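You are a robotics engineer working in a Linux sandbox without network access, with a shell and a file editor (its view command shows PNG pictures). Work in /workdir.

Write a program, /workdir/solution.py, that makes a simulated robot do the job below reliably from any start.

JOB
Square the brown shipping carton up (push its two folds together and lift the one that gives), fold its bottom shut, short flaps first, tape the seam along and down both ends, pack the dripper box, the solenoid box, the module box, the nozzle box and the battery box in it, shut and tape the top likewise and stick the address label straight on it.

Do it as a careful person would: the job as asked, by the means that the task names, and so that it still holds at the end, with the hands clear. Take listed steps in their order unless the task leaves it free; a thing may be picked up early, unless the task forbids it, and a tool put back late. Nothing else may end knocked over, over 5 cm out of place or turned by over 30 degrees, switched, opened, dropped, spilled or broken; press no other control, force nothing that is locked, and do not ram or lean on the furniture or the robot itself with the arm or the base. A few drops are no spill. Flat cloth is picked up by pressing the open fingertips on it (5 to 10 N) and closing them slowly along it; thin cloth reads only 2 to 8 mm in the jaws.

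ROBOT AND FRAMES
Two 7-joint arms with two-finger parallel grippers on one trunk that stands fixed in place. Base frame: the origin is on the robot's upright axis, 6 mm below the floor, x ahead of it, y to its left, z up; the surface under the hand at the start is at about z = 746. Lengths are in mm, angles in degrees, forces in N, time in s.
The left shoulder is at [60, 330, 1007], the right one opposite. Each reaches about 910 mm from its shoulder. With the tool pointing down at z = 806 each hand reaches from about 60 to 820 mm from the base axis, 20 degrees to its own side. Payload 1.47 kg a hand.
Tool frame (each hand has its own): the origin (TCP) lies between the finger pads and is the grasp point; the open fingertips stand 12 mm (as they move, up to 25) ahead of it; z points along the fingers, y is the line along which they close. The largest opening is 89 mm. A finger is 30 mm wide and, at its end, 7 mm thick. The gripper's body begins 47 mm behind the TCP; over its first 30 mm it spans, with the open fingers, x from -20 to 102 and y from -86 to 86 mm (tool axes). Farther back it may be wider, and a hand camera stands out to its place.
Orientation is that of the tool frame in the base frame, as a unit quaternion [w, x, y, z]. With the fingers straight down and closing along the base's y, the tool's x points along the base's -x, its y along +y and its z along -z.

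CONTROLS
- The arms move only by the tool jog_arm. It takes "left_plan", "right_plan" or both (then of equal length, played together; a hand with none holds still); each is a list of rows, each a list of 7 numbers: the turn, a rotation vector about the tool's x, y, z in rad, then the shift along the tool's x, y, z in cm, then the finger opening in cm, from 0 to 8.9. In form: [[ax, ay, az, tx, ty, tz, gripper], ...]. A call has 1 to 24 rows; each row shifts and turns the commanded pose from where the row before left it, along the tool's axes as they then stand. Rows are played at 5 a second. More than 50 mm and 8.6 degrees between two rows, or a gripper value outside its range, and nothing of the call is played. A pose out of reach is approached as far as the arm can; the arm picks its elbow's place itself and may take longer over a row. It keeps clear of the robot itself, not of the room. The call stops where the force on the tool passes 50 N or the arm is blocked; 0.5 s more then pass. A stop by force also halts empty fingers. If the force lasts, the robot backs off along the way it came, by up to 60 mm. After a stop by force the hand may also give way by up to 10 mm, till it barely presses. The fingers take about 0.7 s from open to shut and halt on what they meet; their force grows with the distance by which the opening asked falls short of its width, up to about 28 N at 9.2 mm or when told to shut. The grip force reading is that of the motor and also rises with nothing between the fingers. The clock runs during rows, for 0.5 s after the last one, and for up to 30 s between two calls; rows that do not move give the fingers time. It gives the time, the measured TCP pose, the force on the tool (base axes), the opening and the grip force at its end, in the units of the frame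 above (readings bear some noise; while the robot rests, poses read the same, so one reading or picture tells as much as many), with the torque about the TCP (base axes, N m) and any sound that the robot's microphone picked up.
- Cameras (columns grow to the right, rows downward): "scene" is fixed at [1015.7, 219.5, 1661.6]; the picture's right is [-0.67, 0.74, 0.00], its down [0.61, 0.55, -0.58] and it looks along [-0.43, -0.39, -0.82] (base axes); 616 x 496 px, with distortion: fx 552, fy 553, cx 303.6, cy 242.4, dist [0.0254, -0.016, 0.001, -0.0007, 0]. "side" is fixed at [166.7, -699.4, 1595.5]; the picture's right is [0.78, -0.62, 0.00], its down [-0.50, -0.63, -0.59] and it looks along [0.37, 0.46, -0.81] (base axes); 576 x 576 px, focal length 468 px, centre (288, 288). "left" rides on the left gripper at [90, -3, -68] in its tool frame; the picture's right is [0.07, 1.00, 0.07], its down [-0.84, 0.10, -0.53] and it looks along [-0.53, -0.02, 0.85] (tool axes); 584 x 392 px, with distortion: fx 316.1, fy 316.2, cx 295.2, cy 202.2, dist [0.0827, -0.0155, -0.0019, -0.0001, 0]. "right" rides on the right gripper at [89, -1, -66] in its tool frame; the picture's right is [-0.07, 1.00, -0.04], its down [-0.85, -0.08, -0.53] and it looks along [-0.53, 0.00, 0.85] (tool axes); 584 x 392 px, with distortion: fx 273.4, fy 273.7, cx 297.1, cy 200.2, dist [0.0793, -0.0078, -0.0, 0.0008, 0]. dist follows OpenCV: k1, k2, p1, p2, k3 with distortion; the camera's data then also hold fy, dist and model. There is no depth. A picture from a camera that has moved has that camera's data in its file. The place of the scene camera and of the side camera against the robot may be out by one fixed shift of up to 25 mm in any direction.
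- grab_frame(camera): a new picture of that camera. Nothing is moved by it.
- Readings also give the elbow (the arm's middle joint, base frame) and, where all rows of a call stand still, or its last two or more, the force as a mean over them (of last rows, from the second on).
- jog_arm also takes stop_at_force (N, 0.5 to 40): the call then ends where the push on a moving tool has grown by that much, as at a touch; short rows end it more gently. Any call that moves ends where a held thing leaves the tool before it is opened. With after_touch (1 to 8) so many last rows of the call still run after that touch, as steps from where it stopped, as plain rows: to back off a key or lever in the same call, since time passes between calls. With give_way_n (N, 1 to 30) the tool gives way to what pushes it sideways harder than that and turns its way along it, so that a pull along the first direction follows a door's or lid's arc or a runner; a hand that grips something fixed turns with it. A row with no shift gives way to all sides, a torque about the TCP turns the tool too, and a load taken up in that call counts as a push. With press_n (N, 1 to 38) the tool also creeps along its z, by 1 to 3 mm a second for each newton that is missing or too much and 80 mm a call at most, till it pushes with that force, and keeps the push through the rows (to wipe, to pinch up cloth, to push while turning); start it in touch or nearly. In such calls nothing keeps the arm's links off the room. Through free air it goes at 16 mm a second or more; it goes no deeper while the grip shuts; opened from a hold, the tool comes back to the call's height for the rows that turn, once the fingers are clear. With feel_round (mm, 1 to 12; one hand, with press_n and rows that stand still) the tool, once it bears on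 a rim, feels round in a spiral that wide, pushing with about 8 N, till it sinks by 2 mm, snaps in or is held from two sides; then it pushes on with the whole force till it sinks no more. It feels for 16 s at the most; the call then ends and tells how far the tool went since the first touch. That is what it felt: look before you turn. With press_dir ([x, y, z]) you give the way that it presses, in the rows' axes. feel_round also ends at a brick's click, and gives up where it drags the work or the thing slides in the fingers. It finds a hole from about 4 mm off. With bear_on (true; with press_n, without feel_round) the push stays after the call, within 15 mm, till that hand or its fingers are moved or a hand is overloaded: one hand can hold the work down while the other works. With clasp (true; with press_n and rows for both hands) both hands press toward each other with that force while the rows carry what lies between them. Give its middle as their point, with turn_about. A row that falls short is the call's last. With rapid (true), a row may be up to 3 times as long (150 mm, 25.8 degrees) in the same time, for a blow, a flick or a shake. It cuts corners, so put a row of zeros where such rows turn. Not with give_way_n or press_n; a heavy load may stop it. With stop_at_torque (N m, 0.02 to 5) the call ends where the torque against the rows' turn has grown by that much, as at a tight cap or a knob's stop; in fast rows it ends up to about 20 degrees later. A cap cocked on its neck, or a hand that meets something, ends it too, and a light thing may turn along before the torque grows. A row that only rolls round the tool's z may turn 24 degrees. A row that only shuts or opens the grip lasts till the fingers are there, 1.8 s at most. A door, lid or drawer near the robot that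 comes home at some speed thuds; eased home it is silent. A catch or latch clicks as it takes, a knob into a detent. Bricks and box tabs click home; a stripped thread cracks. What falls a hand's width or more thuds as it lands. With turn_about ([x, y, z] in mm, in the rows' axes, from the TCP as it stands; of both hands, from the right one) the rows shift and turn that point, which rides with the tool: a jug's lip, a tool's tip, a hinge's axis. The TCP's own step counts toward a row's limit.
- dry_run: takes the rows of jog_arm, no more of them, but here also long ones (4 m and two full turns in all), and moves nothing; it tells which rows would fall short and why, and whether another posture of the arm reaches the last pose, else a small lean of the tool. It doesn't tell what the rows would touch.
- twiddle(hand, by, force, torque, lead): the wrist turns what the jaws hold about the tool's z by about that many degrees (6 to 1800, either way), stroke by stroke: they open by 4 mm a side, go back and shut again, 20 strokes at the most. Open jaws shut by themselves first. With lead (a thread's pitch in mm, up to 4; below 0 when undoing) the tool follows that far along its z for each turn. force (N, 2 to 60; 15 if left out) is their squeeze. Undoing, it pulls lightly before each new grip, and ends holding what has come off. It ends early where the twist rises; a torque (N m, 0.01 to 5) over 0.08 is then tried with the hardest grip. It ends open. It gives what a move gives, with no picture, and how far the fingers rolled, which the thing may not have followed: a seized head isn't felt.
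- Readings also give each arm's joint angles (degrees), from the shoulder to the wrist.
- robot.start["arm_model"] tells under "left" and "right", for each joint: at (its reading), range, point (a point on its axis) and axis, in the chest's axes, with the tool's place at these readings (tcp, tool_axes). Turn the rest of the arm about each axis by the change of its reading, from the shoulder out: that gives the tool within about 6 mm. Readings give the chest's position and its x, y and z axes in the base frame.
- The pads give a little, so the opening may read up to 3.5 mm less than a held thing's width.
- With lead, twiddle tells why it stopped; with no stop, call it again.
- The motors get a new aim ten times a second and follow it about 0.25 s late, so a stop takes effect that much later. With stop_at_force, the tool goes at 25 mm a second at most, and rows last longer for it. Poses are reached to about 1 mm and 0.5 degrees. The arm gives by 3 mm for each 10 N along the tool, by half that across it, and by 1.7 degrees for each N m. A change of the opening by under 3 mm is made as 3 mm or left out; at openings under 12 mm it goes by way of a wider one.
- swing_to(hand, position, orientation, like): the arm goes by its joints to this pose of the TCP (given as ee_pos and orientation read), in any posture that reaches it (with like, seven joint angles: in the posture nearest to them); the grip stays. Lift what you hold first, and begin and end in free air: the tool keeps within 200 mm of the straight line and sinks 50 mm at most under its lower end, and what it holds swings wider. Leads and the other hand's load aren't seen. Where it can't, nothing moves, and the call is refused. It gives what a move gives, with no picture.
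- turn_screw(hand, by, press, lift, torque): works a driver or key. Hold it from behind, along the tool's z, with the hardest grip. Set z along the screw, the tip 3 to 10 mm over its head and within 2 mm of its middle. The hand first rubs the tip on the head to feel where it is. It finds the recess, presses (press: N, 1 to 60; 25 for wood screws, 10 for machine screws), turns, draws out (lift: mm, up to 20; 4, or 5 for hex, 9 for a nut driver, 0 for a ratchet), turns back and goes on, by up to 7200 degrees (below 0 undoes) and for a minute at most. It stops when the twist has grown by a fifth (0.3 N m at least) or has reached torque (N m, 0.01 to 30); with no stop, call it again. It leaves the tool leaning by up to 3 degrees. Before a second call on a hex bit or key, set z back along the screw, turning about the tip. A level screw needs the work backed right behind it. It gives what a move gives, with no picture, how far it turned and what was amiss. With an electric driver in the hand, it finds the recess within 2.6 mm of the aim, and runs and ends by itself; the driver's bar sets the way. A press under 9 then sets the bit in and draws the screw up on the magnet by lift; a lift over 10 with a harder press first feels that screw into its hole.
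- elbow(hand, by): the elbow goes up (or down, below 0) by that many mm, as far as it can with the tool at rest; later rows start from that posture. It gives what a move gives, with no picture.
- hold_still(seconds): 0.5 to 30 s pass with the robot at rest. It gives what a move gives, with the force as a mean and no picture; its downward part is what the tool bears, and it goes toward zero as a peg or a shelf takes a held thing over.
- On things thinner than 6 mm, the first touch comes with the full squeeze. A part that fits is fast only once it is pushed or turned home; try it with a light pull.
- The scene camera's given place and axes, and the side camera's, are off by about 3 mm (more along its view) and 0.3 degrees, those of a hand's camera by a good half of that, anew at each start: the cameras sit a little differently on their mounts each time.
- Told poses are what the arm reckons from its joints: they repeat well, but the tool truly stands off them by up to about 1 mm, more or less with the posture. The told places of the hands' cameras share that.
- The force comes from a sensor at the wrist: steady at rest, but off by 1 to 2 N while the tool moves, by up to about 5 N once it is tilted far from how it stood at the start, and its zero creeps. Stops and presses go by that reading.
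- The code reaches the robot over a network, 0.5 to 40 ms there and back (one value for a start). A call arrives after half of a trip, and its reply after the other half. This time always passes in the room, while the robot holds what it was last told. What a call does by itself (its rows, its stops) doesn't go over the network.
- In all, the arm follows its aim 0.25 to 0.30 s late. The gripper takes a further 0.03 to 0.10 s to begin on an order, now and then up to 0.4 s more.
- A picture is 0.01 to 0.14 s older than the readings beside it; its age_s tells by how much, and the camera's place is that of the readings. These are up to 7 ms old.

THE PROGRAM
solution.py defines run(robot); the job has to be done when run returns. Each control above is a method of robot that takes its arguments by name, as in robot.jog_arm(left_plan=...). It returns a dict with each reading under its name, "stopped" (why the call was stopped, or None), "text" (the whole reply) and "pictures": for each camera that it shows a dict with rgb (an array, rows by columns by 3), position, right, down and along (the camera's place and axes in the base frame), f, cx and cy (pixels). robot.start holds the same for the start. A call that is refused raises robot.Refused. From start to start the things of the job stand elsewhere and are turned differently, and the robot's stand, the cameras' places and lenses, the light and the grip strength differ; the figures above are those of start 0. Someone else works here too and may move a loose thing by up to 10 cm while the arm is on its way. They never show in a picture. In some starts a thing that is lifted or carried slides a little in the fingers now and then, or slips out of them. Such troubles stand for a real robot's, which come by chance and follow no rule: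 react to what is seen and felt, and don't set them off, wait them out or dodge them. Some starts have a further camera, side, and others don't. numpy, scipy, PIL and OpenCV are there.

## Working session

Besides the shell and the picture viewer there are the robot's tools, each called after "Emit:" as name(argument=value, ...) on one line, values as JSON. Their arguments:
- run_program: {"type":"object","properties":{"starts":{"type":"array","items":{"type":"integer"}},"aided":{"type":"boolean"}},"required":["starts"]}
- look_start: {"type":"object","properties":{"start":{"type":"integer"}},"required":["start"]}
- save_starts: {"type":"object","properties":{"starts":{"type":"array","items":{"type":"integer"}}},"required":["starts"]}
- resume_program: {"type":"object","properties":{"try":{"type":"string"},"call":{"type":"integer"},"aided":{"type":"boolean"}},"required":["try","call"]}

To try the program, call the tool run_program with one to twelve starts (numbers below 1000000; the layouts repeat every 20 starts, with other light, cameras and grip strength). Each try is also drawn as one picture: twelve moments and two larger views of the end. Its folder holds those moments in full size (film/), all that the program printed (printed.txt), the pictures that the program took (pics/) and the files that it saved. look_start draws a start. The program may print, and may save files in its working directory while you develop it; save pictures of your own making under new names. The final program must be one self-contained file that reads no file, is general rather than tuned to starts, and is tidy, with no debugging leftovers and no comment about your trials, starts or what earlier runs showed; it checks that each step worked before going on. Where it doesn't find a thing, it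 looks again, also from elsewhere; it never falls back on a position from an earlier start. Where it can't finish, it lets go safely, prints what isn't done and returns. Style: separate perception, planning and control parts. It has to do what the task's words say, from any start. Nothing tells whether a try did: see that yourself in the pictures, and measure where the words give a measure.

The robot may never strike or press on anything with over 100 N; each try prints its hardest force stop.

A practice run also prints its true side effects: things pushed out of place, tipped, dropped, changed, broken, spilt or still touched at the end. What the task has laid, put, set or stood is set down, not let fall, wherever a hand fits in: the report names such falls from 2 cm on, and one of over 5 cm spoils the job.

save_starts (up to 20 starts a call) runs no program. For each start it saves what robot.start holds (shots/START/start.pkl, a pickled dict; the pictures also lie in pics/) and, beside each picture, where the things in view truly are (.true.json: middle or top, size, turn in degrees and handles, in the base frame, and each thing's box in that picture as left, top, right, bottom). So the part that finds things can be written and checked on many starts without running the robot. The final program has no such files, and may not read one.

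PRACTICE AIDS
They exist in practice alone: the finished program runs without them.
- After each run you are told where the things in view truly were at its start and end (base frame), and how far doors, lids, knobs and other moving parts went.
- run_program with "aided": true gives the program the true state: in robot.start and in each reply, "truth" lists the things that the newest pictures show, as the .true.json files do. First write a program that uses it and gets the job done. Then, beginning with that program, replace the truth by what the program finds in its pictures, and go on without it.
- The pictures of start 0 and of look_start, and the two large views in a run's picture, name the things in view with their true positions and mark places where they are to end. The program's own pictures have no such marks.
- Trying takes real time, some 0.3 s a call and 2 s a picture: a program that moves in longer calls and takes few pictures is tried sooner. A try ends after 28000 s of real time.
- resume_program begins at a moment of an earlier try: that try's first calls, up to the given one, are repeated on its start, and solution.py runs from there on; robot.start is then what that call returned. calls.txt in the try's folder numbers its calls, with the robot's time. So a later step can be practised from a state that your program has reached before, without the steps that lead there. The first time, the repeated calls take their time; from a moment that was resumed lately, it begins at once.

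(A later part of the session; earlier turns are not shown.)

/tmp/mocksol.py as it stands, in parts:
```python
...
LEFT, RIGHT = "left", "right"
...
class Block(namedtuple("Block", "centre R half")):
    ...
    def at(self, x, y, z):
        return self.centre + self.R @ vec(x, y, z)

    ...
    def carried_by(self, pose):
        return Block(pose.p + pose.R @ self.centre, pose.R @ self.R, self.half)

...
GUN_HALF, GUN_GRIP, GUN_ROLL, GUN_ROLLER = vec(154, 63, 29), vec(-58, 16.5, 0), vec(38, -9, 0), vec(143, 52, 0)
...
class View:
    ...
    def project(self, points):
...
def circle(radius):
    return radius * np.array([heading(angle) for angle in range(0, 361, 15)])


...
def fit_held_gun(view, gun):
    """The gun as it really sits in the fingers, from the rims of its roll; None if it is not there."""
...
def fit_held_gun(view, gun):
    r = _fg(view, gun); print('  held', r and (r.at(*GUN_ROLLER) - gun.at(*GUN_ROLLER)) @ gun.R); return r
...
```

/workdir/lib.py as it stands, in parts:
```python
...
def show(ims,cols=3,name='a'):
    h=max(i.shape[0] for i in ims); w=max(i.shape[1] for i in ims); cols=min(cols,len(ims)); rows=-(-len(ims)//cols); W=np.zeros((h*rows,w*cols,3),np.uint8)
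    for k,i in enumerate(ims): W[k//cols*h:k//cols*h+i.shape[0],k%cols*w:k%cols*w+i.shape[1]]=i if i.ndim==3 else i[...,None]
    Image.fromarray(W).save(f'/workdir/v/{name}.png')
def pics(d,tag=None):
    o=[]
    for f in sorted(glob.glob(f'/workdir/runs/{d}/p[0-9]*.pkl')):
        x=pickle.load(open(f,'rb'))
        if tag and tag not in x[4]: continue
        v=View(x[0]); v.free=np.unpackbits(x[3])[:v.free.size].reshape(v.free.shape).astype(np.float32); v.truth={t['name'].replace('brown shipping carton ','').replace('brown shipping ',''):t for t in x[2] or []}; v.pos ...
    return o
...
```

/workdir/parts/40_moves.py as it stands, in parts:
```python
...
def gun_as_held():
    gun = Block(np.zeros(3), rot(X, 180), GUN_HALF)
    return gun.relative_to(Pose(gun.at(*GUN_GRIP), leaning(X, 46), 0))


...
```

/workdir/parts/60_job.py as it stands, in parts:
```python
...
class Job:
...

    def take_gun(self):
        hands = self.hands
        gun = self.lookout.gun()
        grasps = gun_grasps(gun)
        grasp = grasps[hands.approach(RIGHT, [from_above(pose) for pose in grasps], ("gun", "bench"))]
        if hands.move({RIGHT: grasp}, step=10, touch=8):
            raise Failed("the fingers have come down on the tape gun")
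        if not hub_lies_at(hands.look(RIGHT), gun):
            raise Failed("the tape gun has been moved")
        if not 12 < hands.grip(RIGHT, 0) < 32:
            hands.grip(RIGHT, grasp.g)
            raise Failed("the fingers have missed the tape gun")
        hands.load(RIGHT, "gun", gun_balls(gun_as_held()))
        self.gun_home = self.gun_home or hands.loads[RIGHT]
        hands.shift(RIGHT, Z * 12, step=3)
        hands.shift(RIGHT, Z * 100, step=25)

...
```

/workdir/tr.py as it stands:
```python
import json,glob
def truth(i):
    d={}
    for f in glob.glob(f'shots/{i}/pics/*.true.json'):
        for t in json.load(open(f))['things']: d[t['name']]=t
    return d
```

Emit:
run_program(starts=[50,51,52,53], aided=true)

```text
start 50: the program ran to its end; ended at 806 s after 488 calls; force stops 0; side effects: pk gun is still touched; picture: runs/056_start50/film.png
truly, at the start (base frame, mm): brown shipping carton middle [565.0, -74.0, 747.0], turned -46.0 degrees; dripper box middle [530.0, 202.0, 764.0], turned -148.0 degrees; brown shipping carton inside top [537.0, -102.0, 838.0], turned -46.0 degrees; solenoid box middle [431.0, 136.0, 765.0], turned -68.0 degrees; module box middle [447.0, 363.0, 761.0], turned -95.0 degrees; nozzle box middle [449.0, 236.0, 759.0], turned -56.0 degrees; battery box middle [602.0, 315.0, 755.0], turned 112.0 degrees; address label middle [686.0, 202.0, 820.0], turned -100.0 degrees; brown shipping carton left bottom flap middle [488.0, -121.0, 754.0], turned to 0.0 degrees (shut 90.0, open 0.0); brown shipping carton front bottom flap middle [499.0, -138.0, 747.0], turned to 0.0 degrees (shut 90.0, open 0.0); brown shipping carton left wall middle [551.0, -60.0, 754.0], turned to 2.0 degrees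 (shut 90.0, open 0.0); brown shipping carton back bottom flap middle [624.0, -267.0, 757.0], turned to 0.0 degrees (shut 90.0, open 0.0); brown shipping carton left top flap middle [614.0, 1.0, 754.0], turned to 0.0 degrees (shut 90.0, open 0.0); brown shipping carton front top flap middle [631.0, -11.0, 747.0], turned to 0.0 degrees (shut 90.0, open 0.0); brown shipping carton back wall middle [690.0, -204.0, 757.0], turned to 178.0 degrees (shut 90.0, open 0.0); brown shipping carton back top flap middle [756.0, -140.0, 757.0], turned to 0.0 degrees (shut 90.0, open 0.0)
truly, at the end (base frame, mm): brown shipping carton middle [630.0, -144.0, 792.0], turned -82.0 degrees; dripper box middle [572.0, -87.0, 771.0], turned 97.0 degrees; brown shipping carton inside top [540.0, -157.0, 753.0], turned -82.0 degrees; solenoid box middle [603.0, -212.0, 773.0], turned -82.0 degrees; module box middle [522.0, -202.0, 768.0], turned 95.0 degrees; nozzle box middle [497.0, -124.0, 766.0], turned -81.0 degrees; battery box middle [499.0, -117.0, 790.0], turned -81.0 degrees; address label middle [686.0, 202.0, 820.0], turned -100.0 degrees; red tape gun middle [800.0, -449.0, 774.0], turned -20.0 degrees; brown shipping carton front top flap middle [595.0, -149.0, 866.0], turned to 52.3 degrees (shut 90.0, open 0.0); brown shipping carton left top flap middle [531.0, -92.0, 836.0], turned to 88.1 degrees (shut 90.0, open 0.0); brown shipping carton back top flap middle [485.0, -167.0, 866.0], turned to 52.4 degrees (shut 90.0, open 0.0); brown shipping carton left wall middle [524.0, -47.0, 792.0], turned to 89.2 degrees (shut 90.0, open 0.0); brown shipping carton right top flap middle [548.0, -224.0, 836.0], turned to 88.1 degrees (shut 90.0, open 0.0); brown shipping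 carton right wall middle [555.0, -269.0, 792.0], turned to 89.2 degrees (shut 90.0, open 0.0); brown shipping carton back wall middle [449.0, -172.0, 792.0], turned to 90.8 degrees (shut 90.0, open 0.0)
truly, parts that move: brown shipping carton left bottom flap turns from 90 (shut) to 0 (open) degrees: 0 at the start, 0 to 116.3 on the way, 89.7 at the end; brown shipping carton front bottom flap turns from 90 (shut) to 0 (open) degrees: 0 at the start, 0 to 90.3 on the way, 90 at the end; brown shipping carton left wall turns from 90 (shut) to 0 (open) degrees: 2 at the start, 2 to 135 on the way, 89.2 at the end; brown shipping carton back bottom flap turns from 90 (shut) to 0 (open) degrees: 0 at the start, -0.3 to 90.3 on the way, 90 at the end; brown shipping carton left top flap turns from 90 (shut) to 0 (open) degrees: 0 at the start, 0 to 97.7 on the way, 88.1 at the end; brown shipping carton front top flap turns from 90 (shut) to 0 (open) degrees: 0 at the start, -1.8 to 90.3 on the way, 52.3 at the end; brown shipping carton back wall turns from 90 (shut) to 0 (open) degrees: 178 at the start, 45 to 178 on the way, 90.8 at the end; brown shipping carton back top flap turns from 90 (shut) to 0 (open) degrees: 0 at the start, 0 to 90.3 on the way, 52.4 at the end
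46.0, -135.0], -86) 1s
  fit tube [0.82] [-1.2 -2.7] [-1.6 -5.2]
#51 square car;   chose place to work  22 ([525.0, -105.0], -80) 2s
  fit open [0.81] [0.4 5.4] [-0.  1.]
#69 stand cart; #112 fold botto; #126 swing posture off by 16
  held [-0.  -1.5 -3.5]
#162 {'heard': 'snap'}
#181 tape botto;   chose room to turn t 14 ([540.0, -165.0], -80) 2s
  fit open [0.78] [-0.7  5.7] [0.4 0.5]
#211 turn carto; #232 pack dripp; #255 pack solen; #273 REFUSED swing_to it found no way there; nothing moved
#275 REFUSED swing_to it found no way there; nothing moved
#277 REFUSED swing_to it found no way there; nothing moved
#279 REFUSED swing_to it found no way there; nothing moved
#281 REFUSED swing_to it found no way there; nothing moved
#283 REFUSED swing_to it found no way there; nothing moved
#285 REFUSED swing_to it found no way there; nothing moved
#287 REFUSED swing_to it found no way there; nothing moved
#289 REFUSED swing_to it found no way there; nothing moved
#291 REFUSED swing_to it found no way there; nothing moved
#293 REFUSED swing_to it found no way there; nothing moved
#305 pack modul; #329 pack nozzl;   chose way to get hol 20 [] 0s
  fit open [0.8] [4.4 0.2] [-0.1 -0.5]
#373 pack batte; #377 REFUSED swing_to it found no way there; nothing moved
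#379 REFUSED swing_to it found no way there; nothing moved
#381 REFUSED swing_to it found no way there; nothing moved
#383 REFUSED swing_to it found no way there; nothing moved
#385 REFUSED swing_to it found no way there; nothing moved
#387 REFUSED swing_to it found no way there; nothing moved
#389 REFUSED swing_to it found no way there; nothing moved
#391 REFUSED swing_to it found no way there; nothing moved
#391 NOWAY left approach_both _approach_both 1 now [ 54.  17. -26.  89.  14.  68. -48.] 17.0
why left 56 [ 82.  33. -60.  88.  39.  72. -65.] self 145 {'other': (58, 7, 19, 6, 8)} slack 78 J 2 jump 4 bend 88 lost 0 / 14
#431 fold top s;   held [-14.2  -4.4  56.3]
trying again: the right hand finds nothing firm to press on
#462 {'stopped': 'stopped in row 4 (left hand): the held thing left the tool; the commanded pose is now the measured one'}
#465 {'heard': 'snap'}
trying again: the gun does not come to stand where it should
trying again: the gun does not come to stand where it should
EXC tape:2174 > insist:1953 > hold_shut_again:2170 > insist:1954 > return_gun:2141 > put_back:1972 > put_on_bench:1968 > set_down:1960 Failed('the gun does not come to stand where it should') #482
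#488 end, real 969s cpu 37s

start 51: the program ran to its end; ended at 494 s after 261 calls; force stops 0; side effects: none; picture: runs/056_start51/film.png
truly, at the start (base frame, mm): brown shipping carton middle [616.0, -211.0, 750.0], turned -126.0 degrees; dripper box middle [599.0, 125.0, 768.0], turned 163.0 degrees; brown shipping carton inside top [584.0, -187.0, 842.0], turned -126.0 degrees; solenoid box middle [686.0, 226.0, 770.0], turned -174.0 degrees; module box middle [575.0, 250.0, 765.0], turned -90.0 degrees; nozzle box middle [717.0, -44.0, 763.0], turned 113.0 degrees; battery box middle [548.0, 26.0, 759.0], turned -83.0 degrees; address label middle [762.0, 97.0, 824.0], turned -110.0 degrees; brown shipping carton back bottom flap middle [437.0, -303.0, 761.0], turned to 0.0 degrees (shut 90.0, open 0.0); brown shipping carton front bottom flap middle [542.0, -157.0, 750.0], turned to 0.0 degrees (shut 90.0, open 0.0); brown shipping carton left bottom flap middle [557.0, -143.0, 757.0], turned to 0.0 degrees (shut 90.0, open 0.0); brown shipping carton right bottom flap middle [428.0, -321.0, 753.0], turned to -0.0 degrees (shut 90.0, open 0.0); brown shipping carton back wall middle [511.0, -356.0, 761.0], turned to 178.0 degrees (shut 90.0, open 0.0); brown shipping carton left wall middle [628.0, -194.0, 757.0], turned to 2.0 degrees (shut 90.0, open 0.0); brown shipping carton right wall middle [499.0, -373.0, 753.0], turned to 2.0 degrees (shut 90.0, open 0.0); brown shipping carton back top flap middle [585.0, -410.0, 761.0], turned to 0.0 degrees (shut 90.0, open 0.0)
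truly, at the end (base frame, mm): brown shipping carton middle [620.0, -205.0, 796.0], turned -85.0 degrees; dripper box middle [579.0, -143.0, 775.0], turned -85.0 degrees; brown shipping carton inside top [529.0, -213.0, 756.0], turned -85.0 degrees; solenoid box middle [587.0, -236.0, 777.0], turned 97.0 degrees; module box middle [575.0, 250.0, 765.0], turned -90.0 degrees; nozzle box middle [717.0, -44.0, 763.0], turned 113.0 degrees; battery box middle [548.0, 26.0, 759.0], turned -83.0 degrees; address label middle [762.0, 97.0, 824.0], turned -110.0 degrees; brown shipping carton right top flap middle [539.0, -323.0, 883.0], turned to 0.1 degrees (shut 90.0, open 0.0); brown shipping carton back top flap middle [438.0, -218.0, 887.0], turned to 1.1 degrees (shut 90.0, open 0.0); brown shipping carton right wall middle [538.0, -323.0, 796.0], turned to 90.9 degrees (shut 90.0, open 0.0); brown shipping carton left top flap middle [518.0, -100.0, 883.0], turned to -0.0 degrees (shut 90.0, open 0.0); brown shipping carton back wall middle [437.0, -218.0, 796.0], turned to 89.1 degrees (shut 90.0, open 0.0); brown shipping carton front top flap middle [620.0, -205.0, 887.0], turned to -0.0 degrees (shut 90.0, open 0.0); label feeder middle [787.0, 88.0, 786.0], turned -110.0 degrees; brown shipping carton right bottom flap middle [535.0, -277.0, 754.0], turned to 89.9 degrees (shut 90.0, open 0.0)
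truly, parts that move: brown shipping carton back bottom flap turns from 90 (shut) to 0 (open) degrees: 0 at the start, -1.1 to 90.3 on the way, 90.2 at the end; brown shipping carton front bottom flap turns from 90 (shut) to 0 (open) degrees: 0 at the start, 0 to 90.3 on the way, 90.2 at the end; brown shipping carton left bottom flap turns from 90 (shut) to 0 (open) degrees: 0 at the start, 0 to 116.7 on the way, 89.9 at the end; brown shipping carton right bottom flap turns from 90 (shut) to 0 (open) degrees: -0 at the start, -0.5 to 115 on the way, 89.9 at the end; brown shipping carton back wall turns from 90 (shut) to 0 (open) degrees: 178 at the start, 45 to 178 on the way, 89.1 at the end; brown shipping carton left wall turns from 90 (shut) to 0 (open) degrees: 2 at the start, 2 to 135 on the way, 90.9 at the end; brown shipping carton right wall turns from 90 (shut) to 0 (open) degrees: 2 at the start, 2 to 135 on the way, 90.9 at the end; brown shipping carton back top flap turns from 90 (shut) to 0 (open) degrees: 0 at the start, 0 to 3.7 on the way, 1.1 at the end
#13 survey ben;   chose room to square 28 ([527.0, -243.0], -106) 4s
  fit tube [0.83] [-2.7  0.8] [-0.9 -4.4]
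#50 square car;   chose place to work  12 ([540.0, -165.0], -80) 25s
  fit open [0.81] [-2.   6.9] [-0.8 -0.2]
#63 stand cart;   fit shut [0.79] [ 2.7 -3.5] [ 0.3 -0.8]
#107 fold botto;   held [ 0.7 -0.5  2. ]
#149 {'heard': 'snap'}
#167 tape botto;   chose room to turn t 16 ([525.0, -210.0], -85) 5s
  fit open [0.78] [0.5 6.4] [0.3 0.8]
#197 turn carto; #220 pack dripp; #240 pack solen;   chose way to take th 9 [] 0s
#243 {'stopped': 'stopped in row 4 (left hand): the arm was blocked; the commanded pose is now the measured one', 'the left forearm leant on something, up to 24 N': ''}
trying again: stopped in row 4 (left hand): the arm was blocked; the commanded pose is now the measured one
#244 {'the left forearm leant on something, up to 6 N': ''}
  chose way to take th 9 [] 0s
#248 {'stopped': 'stopped in row 4 (left hand): the arm was blocked; the commanded pose is now the measured one', 'the left forearm leant on something, up to 16 N': ''}
trying again: stopped in row 4 (left hand): the arm was blocked; the commanded pose is now the measured one
#249 {'the left forearm leant on something, up to 9 N': ''}
#250 {'the left forearm leant on something, up to 8 N': ''}
#251 {'the left forearm leant on something, up to 9 N': ''}
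trying again: the left forearm leant on something, up to 9 N
  chose way to take th 9 [] 0s
#256 {'stopped': 'stopped in row 4 (left hand): the arm was blocked; the commanded pose is now the measured one', 'the left forearm leant on something, up to 23 N': ''}
trying again: stopped in row 4 (left hand): the arm was blocked; the commanded pose is now the measured one
#257 {'the left forearm leant on something, up to 12 N': ''}
#258 {'the left forearm leant on something, up to 7 N': ''}
#259 {'the left forearm leant on something, up to 7 N': ''}
EXC pack:2222 > insist:1954 > bring_in:2212 > take_box:2197 > box:1877 > locate:1853 > close_look:1849 > pictures:1784 > picture:1776 > _approach:2398 > approach:1709 > move:1637 > check:1612 Failed('the left forearm leant on something, up to 7 N') #259
#261 end, real 602s cpu 60s

start 52: the program ran to its end; ended at 1069 s after 629 calls; force stops 0; side effects: none; picture: runs/056_start52/film.png
truly, at the start (base frame, mm): brown shipping carton middle [445.0, -199.0, 737.0], turned -81.0 degrees; dripper box middle [500.0, 181.0, 755.0], turned 100.0 degrees; brown shipping carton inside top [405.0, -205.0, 828.0], turned -81.0 degrees; solenoid box middle [315.0, 210.0, 757.0], turned -20.0 degrees; module box middle [606.0, 209.0, 752.0], turned 7.0 degrees; nozzle box middle [377.0, -42.0, 750.0], turned 116.0 degrees; battery box middle [399.0, 105.0, 746.0], turned -27.0 degrees; address label middle [610.0, 92.0, 810.0], turned -88.0 degrees; label feeder middle [636.0, 92.0, 772.0], turned -88.0 degrees; brown shipping carton left wall middle [442.0, -179.0, 744.0], turned to 2.0 degrees (shut 90.0, open 0.0); brown shipping carton back wall middle [472.0, -377.0, 747.0], turned to 178.0 degrees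 (shut 90.0, open 0.0); brown shipping carton left top flap middle [528.0, -166.0, 744.0], turned to 0.0 degrees (shut 90.0, open 0.0); brown shipping carton front top flap middle [535.0, -185.0, 737.0], turned to 0.0 degrees (shut 90.0, open 0.0); brown shipping carton back top flap middle [562.0, -363.0, 747.0], turned to 0.0 degrees (shut 90.0, open 0.0); brown shipping carton right wall middle [475.0, -397.0, 740.0], turned to 2.0 degrees (shut 90.0, open 0.0); brown shipping carton left bottom flap middle [355.0, -192.0, 744.0], turned to 0.0 degrees (shut 90.0, open 0.0)
truly, at the end (base frame, mm): brown shipping carton middle [565.0, -189.0, 782.0], turned -74.0 degrees; dripper box middle [539.0, -232.0, 762.0], turned 109.0 degrees; brown shipping carton inside top [476.0, -214.0, 743.0], turned -74.0 degrees; solenoid box middle [513.0, -137.0, 765.0], turned 106.0 degrees; module box middle [474.0, -279.0, 760.0], turned 106.0 degrees; nozzle box middle [453.0, -195.0, 757.0], turned -74.0 degrees; battery box middle [457.0, -196.0, 784.0], turned 106.0 degrees; address label middle [431.0, -223.0, 830.0], turned -165.0 degrees; brown shipping carton back top flap middle [432.0, -228.0, 828.0], turned to 90.2 degrees (shut 90.0, open 0.0); brown shipping carton left top flap middle [459.0, -151.0, 824.0], turned to 89.9 degrees (shut 90.0, open 0.0); brown shipping carton front top flap middle [521.0, -202.0, 828.0], turned to 90.2 degrees (shut 90.0, open 0.0); brown shipping carton right top flap middle [494.0, -279.0, 824.0], turned to 89.9 degrees (shut 90.0, open 0.0); brown shipping carton back wall middle [388.0, -241.0, 782.0], turned to 90.7 degrees (shut 90.0, open 0.0); brown shipping carton left wall middle [446.0, -107.0, 782.0], turned to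 89.3 degrees (shut 90.0, open 0.0); brown shipping carton back bottom flap middle [432.0, -228.0, 737.0], turned to 90.0 degrees (shut 90.0, open 0.0); brown shipping carton left bottom flap middle [459.0, -151.0, 740.0], turned to 89.7 degrees (shut 90.0, open 0.0)
truly, parts that move: brown shipping carton left wall turns from 90 (shut) to 0 (open) degrees: 2 at the start, 2 to 135 on the way, 89.3 at the end; brown shipping carton back wall turns from 90 (shut) to 0 (open) degrees: 178 at the start, 45 to 178 on the way, 90.7 at the end; brown shipping carton left top flap turns from 90 (shut) to 0 (open) degrees: 0 at the start, 0 to 96.7 on the way, 89.9 at the end; brown shipping carton front top flap turns from 90 (shut) to 0 (open) degrees: 0 at the start, -2 to 90.3 on the way, 90.2 at the end; brown shipping carton back top flap turns from 90 (shut) to 0 (open) degrees: 0 at the start, -0.4 to 90.3 on the way, 90.2 at the end; brown shipping carton right wall turns from 90 (shut) to 0 (open) degrees: 2 at the start, 2 to 135 on the way, 89.3 at the end; brown shipping carton left bottom flap turns from 90 (shut) to 0 (open) degrees: 0 at the start, -0.1 to 115.7 on the way, 89.7 at the end; brown shipping carton front bottom flap turns from 90 (shut) to 0 (open) degrees: 0 at the start, 0 to 90.3 on the way, 90 at the end
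#13 survey ben;   fit tube [0.78] [-4.4 -3.5] [-1.4 -4.8]
#31 square car;   chose place to work  25 ([465.0, -210.0], -85) 1s
#45 stand cart; #83 fold botto;   held [ 0.4 -1.4 -1.6]
#128 {'heard': 'snap'}
  fit taped [0.74] [-1.1  1. ] [0.6 2.4]
#146 tape botto;   chose room to turn t 18 ([465.0, -210.0], -75) 3s
  fit open [0.71, 0.71] [-1.   5.1] [-0.1 -0.9]
#180 turn carto;   close dripper 3375 [-3.7 -2.1] 2
#195 {'stopped': 'stopped in row 7 (left hand): the held thing left the tool; the commanded pose is now the measured one', 'heard': 'thud'}
  #195 slid [ -2.8   8.5 213.1]
trying again: the dripper has slipped out of the fingers
  fit open [0.71, 0.71] [0.9 0. ] [-0.2 -1.2]
#221 pack dripp; #238 REFUSED swing_to it found no way there; nothing moved
  fit open [0.7, 0.7] [-0.5  0.3] [ 0.4 -0.4]
#249 pack solen;   chose way to get hol 10 [] 0s
  close module 3398 [ 2.9 -3.9] 0
  chose room for the m 10 [] 0s
#288 pack modul;   chose way to take th 8 [] 0s
  chose room for the n 8 [] 0s
#313 pack nozzl;   chose room for the b 11 [] 0s
#340 pack batte; #342 REFUSED swing_to it found no way there; nothing moved
#344 REFUSED swing_to it found no way there; nothing moved
#346 REFUSED swing_to it found no way there; nothing moved
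#348 REFUSED swing_to it found no way there; nothing moved
#350 REFUSED swing_to it found no way there; nothing moved
#352 REFUSED swing_to it found no way there; nothing moved
#354 REFUSED swing_to it found no way there; nothing moved
#355 REFUSED swing_to it found no way there; nothing moved
#357 REFUSED swing_to it found no way there; nothing moved
#359 REFUSED swing_to it found no way there; nothing moved
#359 NOWAY left approach_both _approach_both 1 now [ 37.  12.   6. 102.   3.  56. -28.] 8.0
why left 49 [  5.  18.  46. 102. -10.  57. -21.] self 117 {'other': (49, 7, 19, 6, 8)} slack 68 J 4 jump 5 bend 102 lost 0 / 14
  fit shut [0.76] [ 0.9 -4.7] [-0.1 -0.7]
#400 fold top s;   held [-7.3 -1.2 36. ]
#444 {'the left forearm leant on something, up to 13 N': ''}
trying again: the left forearm leant on something, up to 13 N
#448 REFUSED swing_to it found no way there; nothing moved
  fit shut [0.75] [5.8 2. ] [ 0.9 -0.5]
  held [-0.8 -1.6 -2.6]
#534 {'heard': 'snap'}
  fit taped [0.74] [0.5 0.2] [ 0.3 -0.5]
#552 tape top; trying again: the fingers have met the label feeder
trying again: the fingers have met the label feeder
#627 stick labe; #629 end, real 1411s cpu 48s

start 53: the program ran to its end; ended at 1031 s after 594 calls; force stops 0; side effects: none; picture: runs/056_start53/film.png
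truly, at the start (base frame, mm): brown shipping carton middle [507.0, -64.0, 751.0], turned -61.0 degrees; dripper box middle [458.0, 293.0, 767.0], turned 1.0 degrees; brown shipping carton inside top [473.0, -83.0, 842.0], turned -61.0 degrees; solenoid box middle [679.0, 89.0, 769.0], turned 4.0 degrees; module box middle [528.0, 153.0, 765.0], turned -96.0 degrees; nozzle box middle [331.0, 362.0, 763.0], turned -140.0 degrees; battery box middle [431.0, 171.0, 759.0], turned 163.0 degrees; address label middle [639.0, 326.0, 824.0], turned -93.0 degrees; brown shipping carton left bottom flap middle [421.0, -89.0, 758.0], turned to 0.0 degrees (shut 90.0, open 0.0); brown shipping carton front bottom flap middle [428.0, -109.0, 751.0], turned to 0.0 degrees (shut 90.0, open 0.0); brown shipping carton left wall middle [498.0, -47.0, 758.0], turned to 2.0 degrees (shut 90.0, open 0.0); brown shipping carton back bottom flap middle [515.0, -266.0, 761.0], turned to 0.0 degrees (shut 90.0, open 0.0); brown shipping carton left top flap middle [574.0, -4.0, 758.0], turned to 0.0 degrees (shut 90.0, open 0.0); brown shipping carton front top flap middle [587.0, -20.0, 751.0], turned to 0.0 degrees (shut 90.0, open 0.0); brown shipping carton back wall middle [595.0, -221.0, 761.0], turned to 178.0 degrees (shut 90.0, open 0.0); brown shipping carton right bottom flap middle [528.0, -282.0, 754.0], turned to -0.0 degrees (shut 90.0, open 0.0)
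truly, at the end (base frame, mm): brown shipping carton middle [572.0, -154.0, 796.0], turned -80.0 degrees; dripper box middle [524.0, -96.0, 775.0], turned -79.0 degrees; brown shipping carton inside top [482.0, -169.0, 757.0], turned -80.0 degrees; solenoid box middle [451.0, -115.0, 777.0], turned -79.0 degrees; module box middle [538.0, -222.0, 772.0], turned -81.0 degrees; nozzle box middle [480.0, -193.0, 770.0], turned -80.0 degrees; battery box middle [485.0, -193.0, 794.0], turned -81.0 degrees; address label middle [639.0, 326.0, 824.0], turned -93.0 degrees; brown shipping carton right top flap middle [492.0, -236.0, 839.0], turned to 88.6 degrees (shut 90.0, open 0.0); brown shipping carton back top flap middle [428.0, -182.0, 869.0], turned to 52.8 degrees (shut 90.0, open 0.0); brown shipping carton right wall middle [501.0, -281.0, 796.0], turned to 88.6 degrees (shut 90.0, open 0.0); brown shipping carton front top flap middle [536.0, -160.0, 869.0], turned to 52.8 degrees (shut 90.0, open 0.0); brown shipping carton left top flap middle [472.0, -106.0, 839.0], turned to 88.6 degrees (shut 90.0, open 0.0); brown shipping carton left wall middle [463.0, -61.0, 796.0], turned to 88.6 degrees (shut 90.0, open 0.0); brown shipping carton back wall middle [392.0, -188.0, 796.0], turned to 91.4 degrees (shut 90.0, open 0.0); brown shipping carton right bottom flap middle [492.0, -236.0, 754.0], turned to 89.7 degrees (shut 90.0, open 0.0)
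truly, parts that move: brown shipping carton left bottom flap turns from 90 (shut) to 0 (open) degrees: 0 at the start, -0.1 to 113.6 on the way, 89.7 at the end; brown shipping carton front bottom flap turns from 90 (shut) to 0 (open) degrees: 0 at the start, 0 to 90.3 on the way, 90 at the end; brown shipping carton left wall turns from 90 (shut) to 0 (open) degrees: 2 at the start, 2 to 135 on the way, 88.6 at the end; brown shipping carton back bottom flap turns from 90 (shut) to 0 (open) degrees: 0 at the start, -1.1 to 90.3 on the way, 90 at the end; brown shipping carton left top flap turns from 90 (shut) to 0 (open) degrees: 0 at the start, 0 to 99.1 on the way, 88.6 at the end; brown shipping carton front top flap turns from 90 (shut) to 0 (open) degrees: 0 at the start, -1.1 to 90.3 on the way, 52.8 at the end; brown shipping carton back wall turns from 90 (shut) to 0 (open) degrees: 178 at the start, 45 to 178 on the way, 91.4 at the end; brown shipping carton right bottom flap turns from 90 (shut) to 0 (open) degrees: -0 at the start, -0.8 to 117.9 on the way, 89.7 at the end
#12 survey ben;   fit tube [0.79] [ 1.3 -3.1] [-1.6 -4.9]
#31 square car;   chose place to work  22 ([480.0, -165.0], -80) 1s
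#33 swing posture off by 15
  fit open [0.7, 0.7] [3.6 5.9] [0.8 4.6]
#50 stand cart; #91 fold botto;   held [ -4.5  -1.  -37.2]
#136 {'heard': 'snap'}
  fit taped [0.77] [4.7 4.1] [3.1 1.4]
#153 tape botto;   chose room to turn t 14 ([480.0, -165.0], -80) 1s
#185 turn carto; #205 pack dripp; #226 pack solen; #247 pack modul;   chose room for the n 12 [] 0s
#268 REFUSED swing_to it found no way there; nothing moved
#280 pack nozzl;   chose room for the b 13 [] 0s
#305 pack batte; #344 fold top s;   held [  1.8  -0.6 -23.5]
  fit taped [0.58, 0.58] None None
  fit taped [0.57, 0.57] None None
  fit taped [0.7, 0.7] [2.9 3.7] [ 0.8 -0.3]
trying again: the tape does not lie along the seam and down both ends
  held [  3.1  -0.8 -24.2]
  fit taped [0.57, 0.57] None None
  fit taped [0.56, 0.56] None None
  fit taped [0.71, 0.71] [0.7 1.7] [ 0.4 -0.4]
trying again: the tape does not lie along the seam and down both ends
  held [  2.1  -0.7 -26.3]
  fit taped [0.59, 0.59] None None
  fit taped [0.56, 0.56] None None
  fit taped [0.71, 0.71] [1.4 1.9] [ 0.8 -0.3]
EXC tape:2174 > insist:1954 > lay_tape:2167 Failed('the tape does not lie along the seam and down both ends') #592
#594 end, real 1399s cpu 42s
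```

```bash
cd /workdir
for s in 50 52 53; do grep -B1 -A0 'pic right' runs/056_start$s/trace.txt | grep -A1 present_gun | grep pic | tr '\n' ' '; echo; done; cat t_held.py; grep -n "def " lib.py
```

```text
#131 pic right #446 pic right 
#100 pic right #418 pic right #502 pic right 
#106 pic right #357 pic right #449 pic right #540 pic right 
from lib import *
import sys
ims=[]
for v in pics(sys.argv[1],'gun_in_hand'):
    g=gun_as_held().carried_by(v.poses[RIGHT]); im=v.rgb.copy()
    for part in gun_parts(g): cv2.polylines(im,[cv2.convexHull(v.project(part).astype(np.int32))],True,(0,255,0),1)
    cv2.polylines(im,[v.project(np.array([g.at(*GUN_ROLLER+Z*z) for z in (-26,26)])).astype(np.int32)],True,(0,255,0),2)
    ims.append(im)
show(ims,2)
4:def start(k): return pickle.load(open(f'/workdir/shots/{k}/start.pkl','rb'))
6:def pic(run,n,cam): 
8:def ortho(v,O,a,b,ra,rb,res=.25,grid=20):
17:def show(ims,cols=3,name='a'):
21:def pics(d,tag=None):
30:def truth(k): return {n.replace('brown shipping carton ','').replace('brown shipping ',''):t for n,t in _truth(k).items()}
31:def sviews(k):
33:def tblock(t): return Block(vec(*t['centre']),rot(Z,t['yaw']),vec(*t['size'])/2)
```

```bash
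cd /workdir && sed -n 1,3p lib.py; sed -n 17,29p lib.py; cat > t_held.py <<'EOF'
from lib import *
import sys
ims=[]
rims = [GUN_ROLL + circle(radius) - 25 * Z for radius in (38.5, 54)]
for d in sorted(glob.glob('runs/'+sys.argv[1])):
  for v in pics(d[5:],'present_gun'):
    if 'take_gun' in v.tag: continue
    g=gun_as_held().carried_by(v.poses[RIGHT]); im=v.rgb.copy(); f=fit_held_gun(v,g)
    for gg,col in ((g,(0,255,0)),(f,(0,255,255))):
        if gg:
            for r in rims: cv2.polylines(im,[v.project(gg.centre+r@gg.R.T).astype(np.int32)],False,col,1)
            cv2.polylines(im,[v.project(np.array([gg.at(*GUN_ROLLER+Z*z) for z in (-26,26)])).astype(np.int32)],True,col,2)
    s=f"{d[-2:]} {f and ((f.at(*GUN_ROLLER)-g.at(*GUN_ROLLER))@g.R).round()}"; print(s)
    cv2.putText(im,s,(5,15),0,.5,(255,255,0)); ims.append(im)
show(ims,3)
EOF
python3 t_held.py '056_*'
```

```text
import glob, pickle
exec(''.join(open(f).read() for f in sorted(glob.glob('/workdir/parts/*.py'))))
np.set_printoptions(precision=1, suppress=True, linewidth=200)
def show(ims,cols=3,name='a'):
    h=max(i.shape[0] for i in ims); w=max(i.shape[1] for i in ims); cols=min(cols,len(ims)); rows=-(-len(ims)//cols); W=np.zeros((h*rows,w*cols,3),np.uint8)
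    for k,i in enumerate(ims): W[k//cols*h:k//cols*h+i.shape[0],k%cols*w:k%cols*w+i.shape[1]]=i if i.ndim==3 else i[...,None]
    Image.fromarray(W).save(f'/workdir/v/{name}.png')
def pics(d,tag=None):
    o=[]
    for f in sorted(glob.glob(f'/workdir/runs/{d}/p[0-9]*.pkl')):
        x=pickle.load(open(f,'rb'))
        if tag and tag not in x[4]: continue
        v=View(x[0]); v.free=np.unpackbits(x[3])[:v.free.size].reshape(v.free.shape).astype(np.float32); v.truth={t['name'].replace('brown shipping carton ','').replace('brown shipping ',''):t for t in x[2] or []}; v.poses={h:Pose(*p[2]) for h,p in x[1].items()}; v.file=f; v.tag=x[4]; o.append(v)
    return o
from types import SimpleNamespace as NS
from tr import truth as _truth
50 [-0. -2. -3.]
50 [-14.  -4.  56.]
51 [ 1. -1.  2.]
52 [ 0. -1. -2.]
52 [-7. -1. 36.]
52 [-1. -2. -3.]
53 [ -5.  -1. -37.]
53 [  2.  -1. -23.]
53 [  3.  -1. -24.]
53 [  2.  -1. -26.]
```

View /workdir/v/a.png

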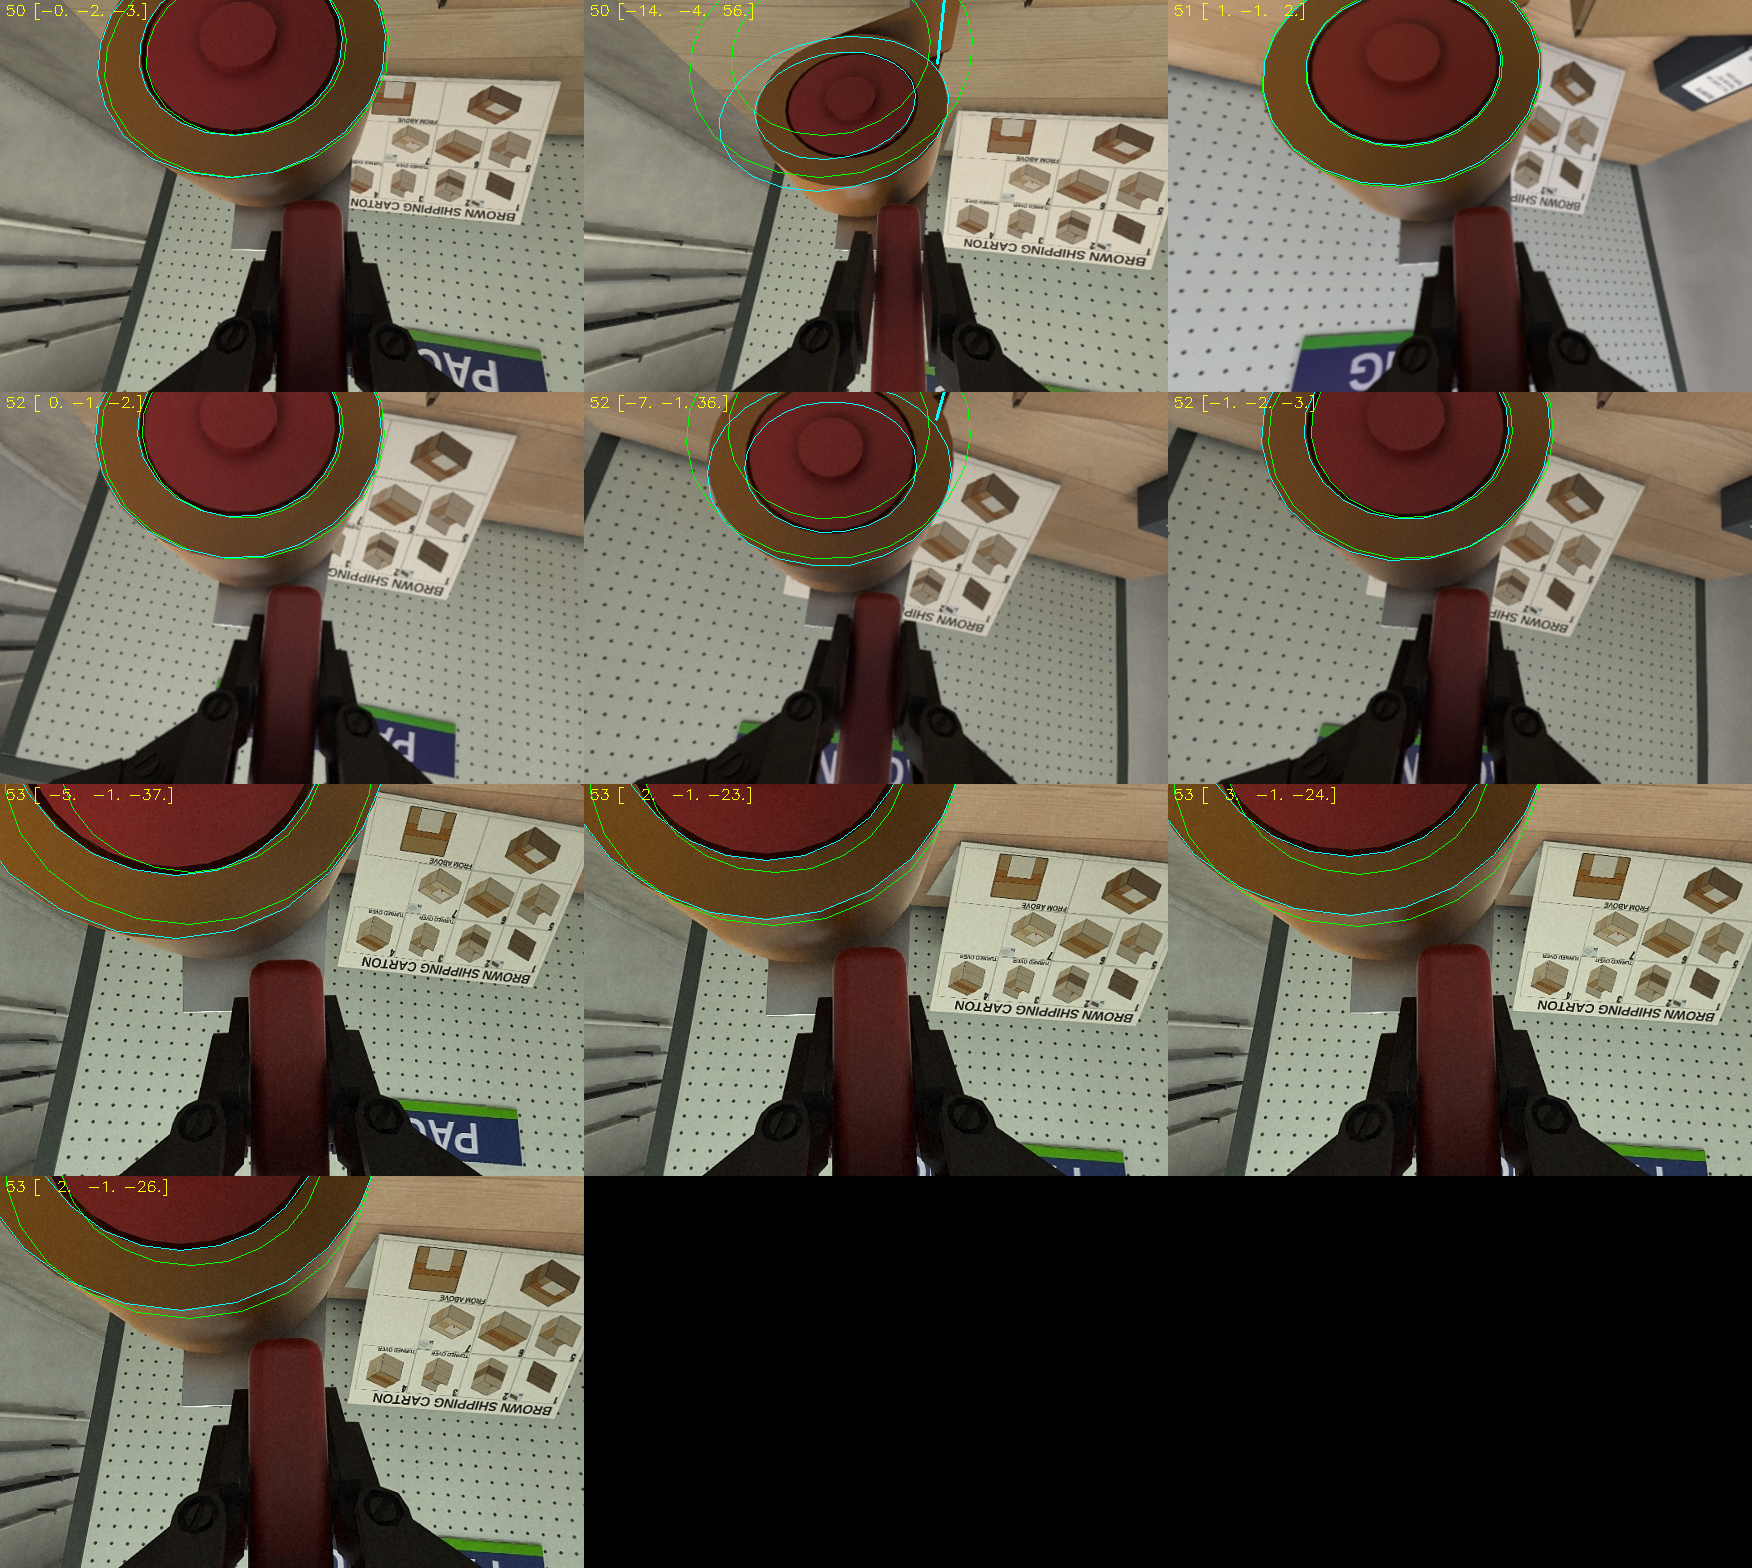

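```bash
cd /workdir && cat > tr <<'EOF'
#!/bin/bash
# tr 056_53 from to
awk -F'[# ]' -v a=$2 -v b=$3 '$2>=a && $2<=b' runs/${1/_/_start}/trace.txt | sed 's/jog_a //; s/the commanded pose is now the measured one//; s/  */ /g' | cut -c1-${W:-170}
EOF
chmod +x tr; ./tr 056_53 92 137; ./tr 056_53 357 392
```

```text
#92 t192 picture._approach | r [ 647. -431.5 1021. ] F[-0.4 -0.5 -0.2] w88.8 
#93 pic right
#94 t195 take_gun._approach | r [ 641.9 -420.6 888.6] F[-0.3 -0.1 0.2] w56.1 
#95 t200 take_gun.move | r [ 641.6 -420.9 779.1] F[-0.3 -0.1 0.1] w56.1 
#96 pic right
#97 t201 take_gun.grip | r [ 641.4 -420.9 779.2] F[ 0.1 -0.4 1.9] w22.1 
#98 t203 take_gun.shift | r [ 641.4 -420.9 789.7] F[-0.3 -0.2 -4. ] w22.1 
#99 t205 take_gun.shift | r [ 642.2 -420.5 890.4] F[-0.6 0.1 -4.1] w22.1 
#100 t207 swing present_gun._approach | r [ 667.8 -373.6 908.5] F[-0.3 -0.1 -4.3] w22.1 
#101 t209 swing present_gun._approach | r [ 687.4 -340.2 964.6] F[-0.3 -0.2 -4.1] w22.1 
#102 t211 swing present_gun._approach | r [ 695.2 -327.5 1056.9] F[-0.5 0. -4.1] w22.1 
#103 t212 swing present_gun._approach | r [ 674.9 -352.1 1186.3] F[-0.2 -0.2 -4. ] w22.1 
#104 t214 swing present_gun._approach | r [ 525.5 -361.1 1177.3] F[-0.4 -0.2 -3.9] w22.1 
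#105 t215 present_gun._approach | r [ 524.5 -361.1 1177.3] F[-0.3 -0.2 -4. ] w22.1 
#106 pic right
#107 t216 lay_tape.bear | l [475.9 -80.4 956.4] F[-1.2 3. 18.3] w55.6 
#108 t218 lay_tape.move | r [ 514.8 -314.1 1092.3] F[-0.3 -0.3 -3.9] w22.1 
#109 t219 lay_tape.bear | r [ 514.7 -311.5 1092.9] F[ 0. -0.2 -4. ] w22.1 
#110 t220 lay_tape.bear | r [ 514.2 -308.7 1093.5] F[-0.1 -0.3 -4. ] w22.1 
#111 t221 lay_tape.bear | r [ 513. -305.3 1093.1] F[-0.2 -0.3 -3.8] w22.1 
#112 t221 lay_tape.bear | r [ 512.7 -302.7 1093. ] F[-0.2 -0.3 -3.8] w22.1 
#113 t222 lay_tape.bear | r [ 511.8 -300.6 1093.5] F[ 0.2 -2.3 -3.7] w22.1 
#114 t223 lay_tape.bear | r [ 511.9 -298.6 1093.5] F[ 0.2 -3.8 -3.4] w22.1 
#115 t224 lay_tape.bear | r [ 511.3 -297.1 1093.8] F[ 0.6 -4.1 -4. ] w22.1 
#116 t225 lay_tape.bear | r [ 511.4 -296.6 1093.5] F[ 0.4 -4.4 -3.6] w22.1 {'heard': 'rip'}
#117 t225 lay_tape.bear | r [ 511. -295.3 1093.8] F[ 0.4 -5.1 -4.1] w22.1 
#118 t226 lay_tape.bear | r [ 510.8 -294.2 1093.5] F[ 0.7 -5.4 -3.6] w22.1 
#119 t227 lay_tape.bear | r [ 510.8 -294.2 1093.5] F[ 0.4 -5.6 -3.7] w22.1 
#120 t230 lay_tape.move | r [ 504.2 -267. 1147.6] F[ 0.2 -1. 4. ] w22.1 {'heard': 'rip, rip'}
#121 t233 lay_tape.move | r [ 485.3 -173.1 1147.5] F[ 0.4 -1.2 5.6] w22.1 {'heard': 'rip, rip'}
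#122 t236 lay_tape.move | l [538.8 -63.9 960.3] F[-0.1 -0.1 0.2] w0.0 
#123 t236 lay_tape.bear | l [539.1 -63.6 958.5] F[0. 0.2 2.3] w0.0 
#124 t237 lay_tape.bear | l [539.1 -63.5 958.3] F[-1. 1.3 6.8] w0.0 
#125 t238 lay_tape.bear | l [539.4 -63.4 958.1] F[-2. 2.8 12.6] w0.0 
#126 t239 lay_tape.bear | l [540.1 -63.3 957.9] F[-2.8 4.2 18.5] w0.0 
#127 t244 lay_tape.move | r [ 454.3 -28.6 1130.8] F[-0.3 -1.1 4.3] w22.1 {'heard': 'rip, rip, rip'}
#128 t250 lay_tape.move | r [ 429.4 89.5 1076.9] F[-0.4 4.9 9.6] w22.5 {'heard': 'rip, rip, rip'}
#129 t250 lay_tape.bear | r [ 429.4 88.4 1077.9] F[-0.5 7.8 10.6] w22.5 
#130 t251 lay_tape.bear | r [ 430. 87.3 1078.2] F[-0.5 8.2 11. ] w22.1 
#131 t252 lay_tape.bear | r [ 429.8 86.1 1079.1] F[-0.5 9.8 11.9] w22.1 
#132 t253 lay_tape.bear | r [ 429.6 85.7 1079.4] F[-0.2 10.2 11.7] w22.1 
#133 t254 lay_tape.bear | r [ 429.9 85.6 1079.4] F[-0.6 11.1 12.9] w22.1 
#134 t255 lay_tape.move | r [ 432.9 76.7 1046.1] F[-0.1 -0.2 -3.8] w22.1 {'heard': 'rip'}
#135 t258 lay_tape.move | r [ 449. -1.7 1183.5] F[ 0. -0.2 -4.3] w22.1 
#136 t262 lay_tape.move | r [ 498.9 -242.1 1214.8] F[-0.2 0. -3.9] w22.1 {'heard': 'snap'}
#137 t263 lay_tape.move | l [ 539.5 -62.9 1050.5] F[0.2 0.2 0.2] w0.0 
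#357 pic right
#358 t662 lay_tape.bear | l [472.1 -81. 866.7] F[-2.1 0.8 17.8] w57.1 
#359 t664 lay_tape.move | r [ 503.3 -315.5 1010.2] F[ 0.3 0.4 -3.4] w22.1 
#360 t665 lay_tape.bear | r [ 503.3 -313.5 1010.4] F[ 0.1 -0.1 -3.4] w22.1 
#361 t666 lay_tape.bear | r [ 502.2 -309.3 1010.7] F[ 0.1 -0.2 -3.4] w22.1 
#362 t667 lay_tape.bear | r [ 502. -306.9 1010.8] F[ 0. -0.1 -3.5] w22.1 
#363 t667 lay_tape.bear | r [ 502. -304.4 1009.9] F[ 0.2 -0.8 -3.9] w22.1 
#364 t668 lay_tape.bear | r [ 501.2 -302.4 1010.6] F[ 0.6 -2.4 -3.7] w22.1 
#365 t669 lay_tape.bear | r [ 501.4 -300.1 1010.7] F[ 0.4 -3.1 -3.6] w22.1 
#366 t670 lay_tape.bear | r [ 500.5 -298.9 1011.4] F[ 1. -3.7 -3.8] w22.1 
#367 t671 lay_tape.bear | r [ 500.7 -298.2 1010.9] F[ 0.5 -4.1 -3.2] w22.1 
#368 t671 lay_tape.bear | r [ 500.4 -296.8 1010.8] F[ 0.9 -4.7 -3.1] w22.1 
#369 t672 lay_tape.bear | r [ 500.4 -296.9 1010.8] F[ 0.9 -4.7 -3.1] w22.1 
#370 t673 lay_tape.bear | r [ 500.4 -296. 1011.1] F[ 1.3 -5.3 -4. ] w22.1 
#371 t676 lay_tape.move | r [ 496. -268.6 1061.1] F[ 0. -0.9 2.9] w22.1 
#372 t679 lay_tape.move | r [ 480.4 -174.6 1060.9] F[ 0.3 -0.9 4.9] w22.1 
#373 t682 lay_tape.move | l [536.5 -64.9 872. ] F[-0.2 -0.5 0.4] w0.0 
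#374 t683 lay_tape.bear | l [536.7 -64.5 869.7] F[-0.7 0.2 1.8] w0.0 
#375 t684 lay_tape.bear | l [536.7 -64.5 869.5] F[-1.7 1.3 5.7] w0.0 
#376 t685 lay_tape.bear | l [536.8 -64.4 869.2] F[-3.4 3.9 12.5] w0.0 
#377 t686 lay_tape.bear | l [536.8 -64.7 868.9] F[-5.2 6.4 19.4] w0.0 
#378 t691 lay_tape.move | r [ 456.9 -27.8 1045.7] F[ 1.2 -0.3 2.5] w22.1 
#379 t696 lay_tape.move | r [437.8 90.6 988.2] F[ 0.2 -0.1 -3.1] w22.1 
#380 t697 lay_tape.bear | r [438.2 87.3 988.7] F[ 0.2 0.2 -3.1] w22.1 
#381 t698 lay_tape.bear | r [437.6 85. 988.9] F[-0.2 1.6 -2.9] w22.1 
#382 t699 lay_tape.bear | r [438.1 83.8 990. ] F[-0.1 3. -2.3] w22.1 
#383 t700 lay_tape.bear | r [438.5 82.4 990.4] F[-0.6 3.8 -1.9] w22.1 
#384 t700 lay_tape.bear | r [438.2 81.5 989.9] F[-0.4 4.8 -1.6] w22.1 
#385 t701 lay_tape.bear | r [438.5 80.8 990.3] F[-0.6 4.4 -2.2] w22.1 
#386 t702 lay_tape.bear | r [438.3 80.2 990.4] F[-0.5 5.4 -1.5] w22.1 
#387 t703 lay_tape.move | r [438.6 79.9 966.6] F[-0.3 5. -1.8] w22.1 
#388 t708 lay_tape.move | r [ 450.4 10.9 1095.6] F[-1.4 0. -3.4] w22.1 
#389 t711 lay_tape.move | r [ 492.3 -243.5 1130.6] F[-0.1 0.1 -3.3] w22.1 
#390 t713 lay_tape.move | l [536.7 -66. 961.8] F[-0.4 -0.2 0.4] w0.0 
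#391 t714 swing put_on_bench.reach | r [ 533.9 -253.7 1090.1] F[ 0. 0.1 -3.7] w22.1 
#392 t717 swing put_on_bench.reach | r [ 578. -286. 1036.7] F[-0.2 -0.2 -4.1] w22.1 
```

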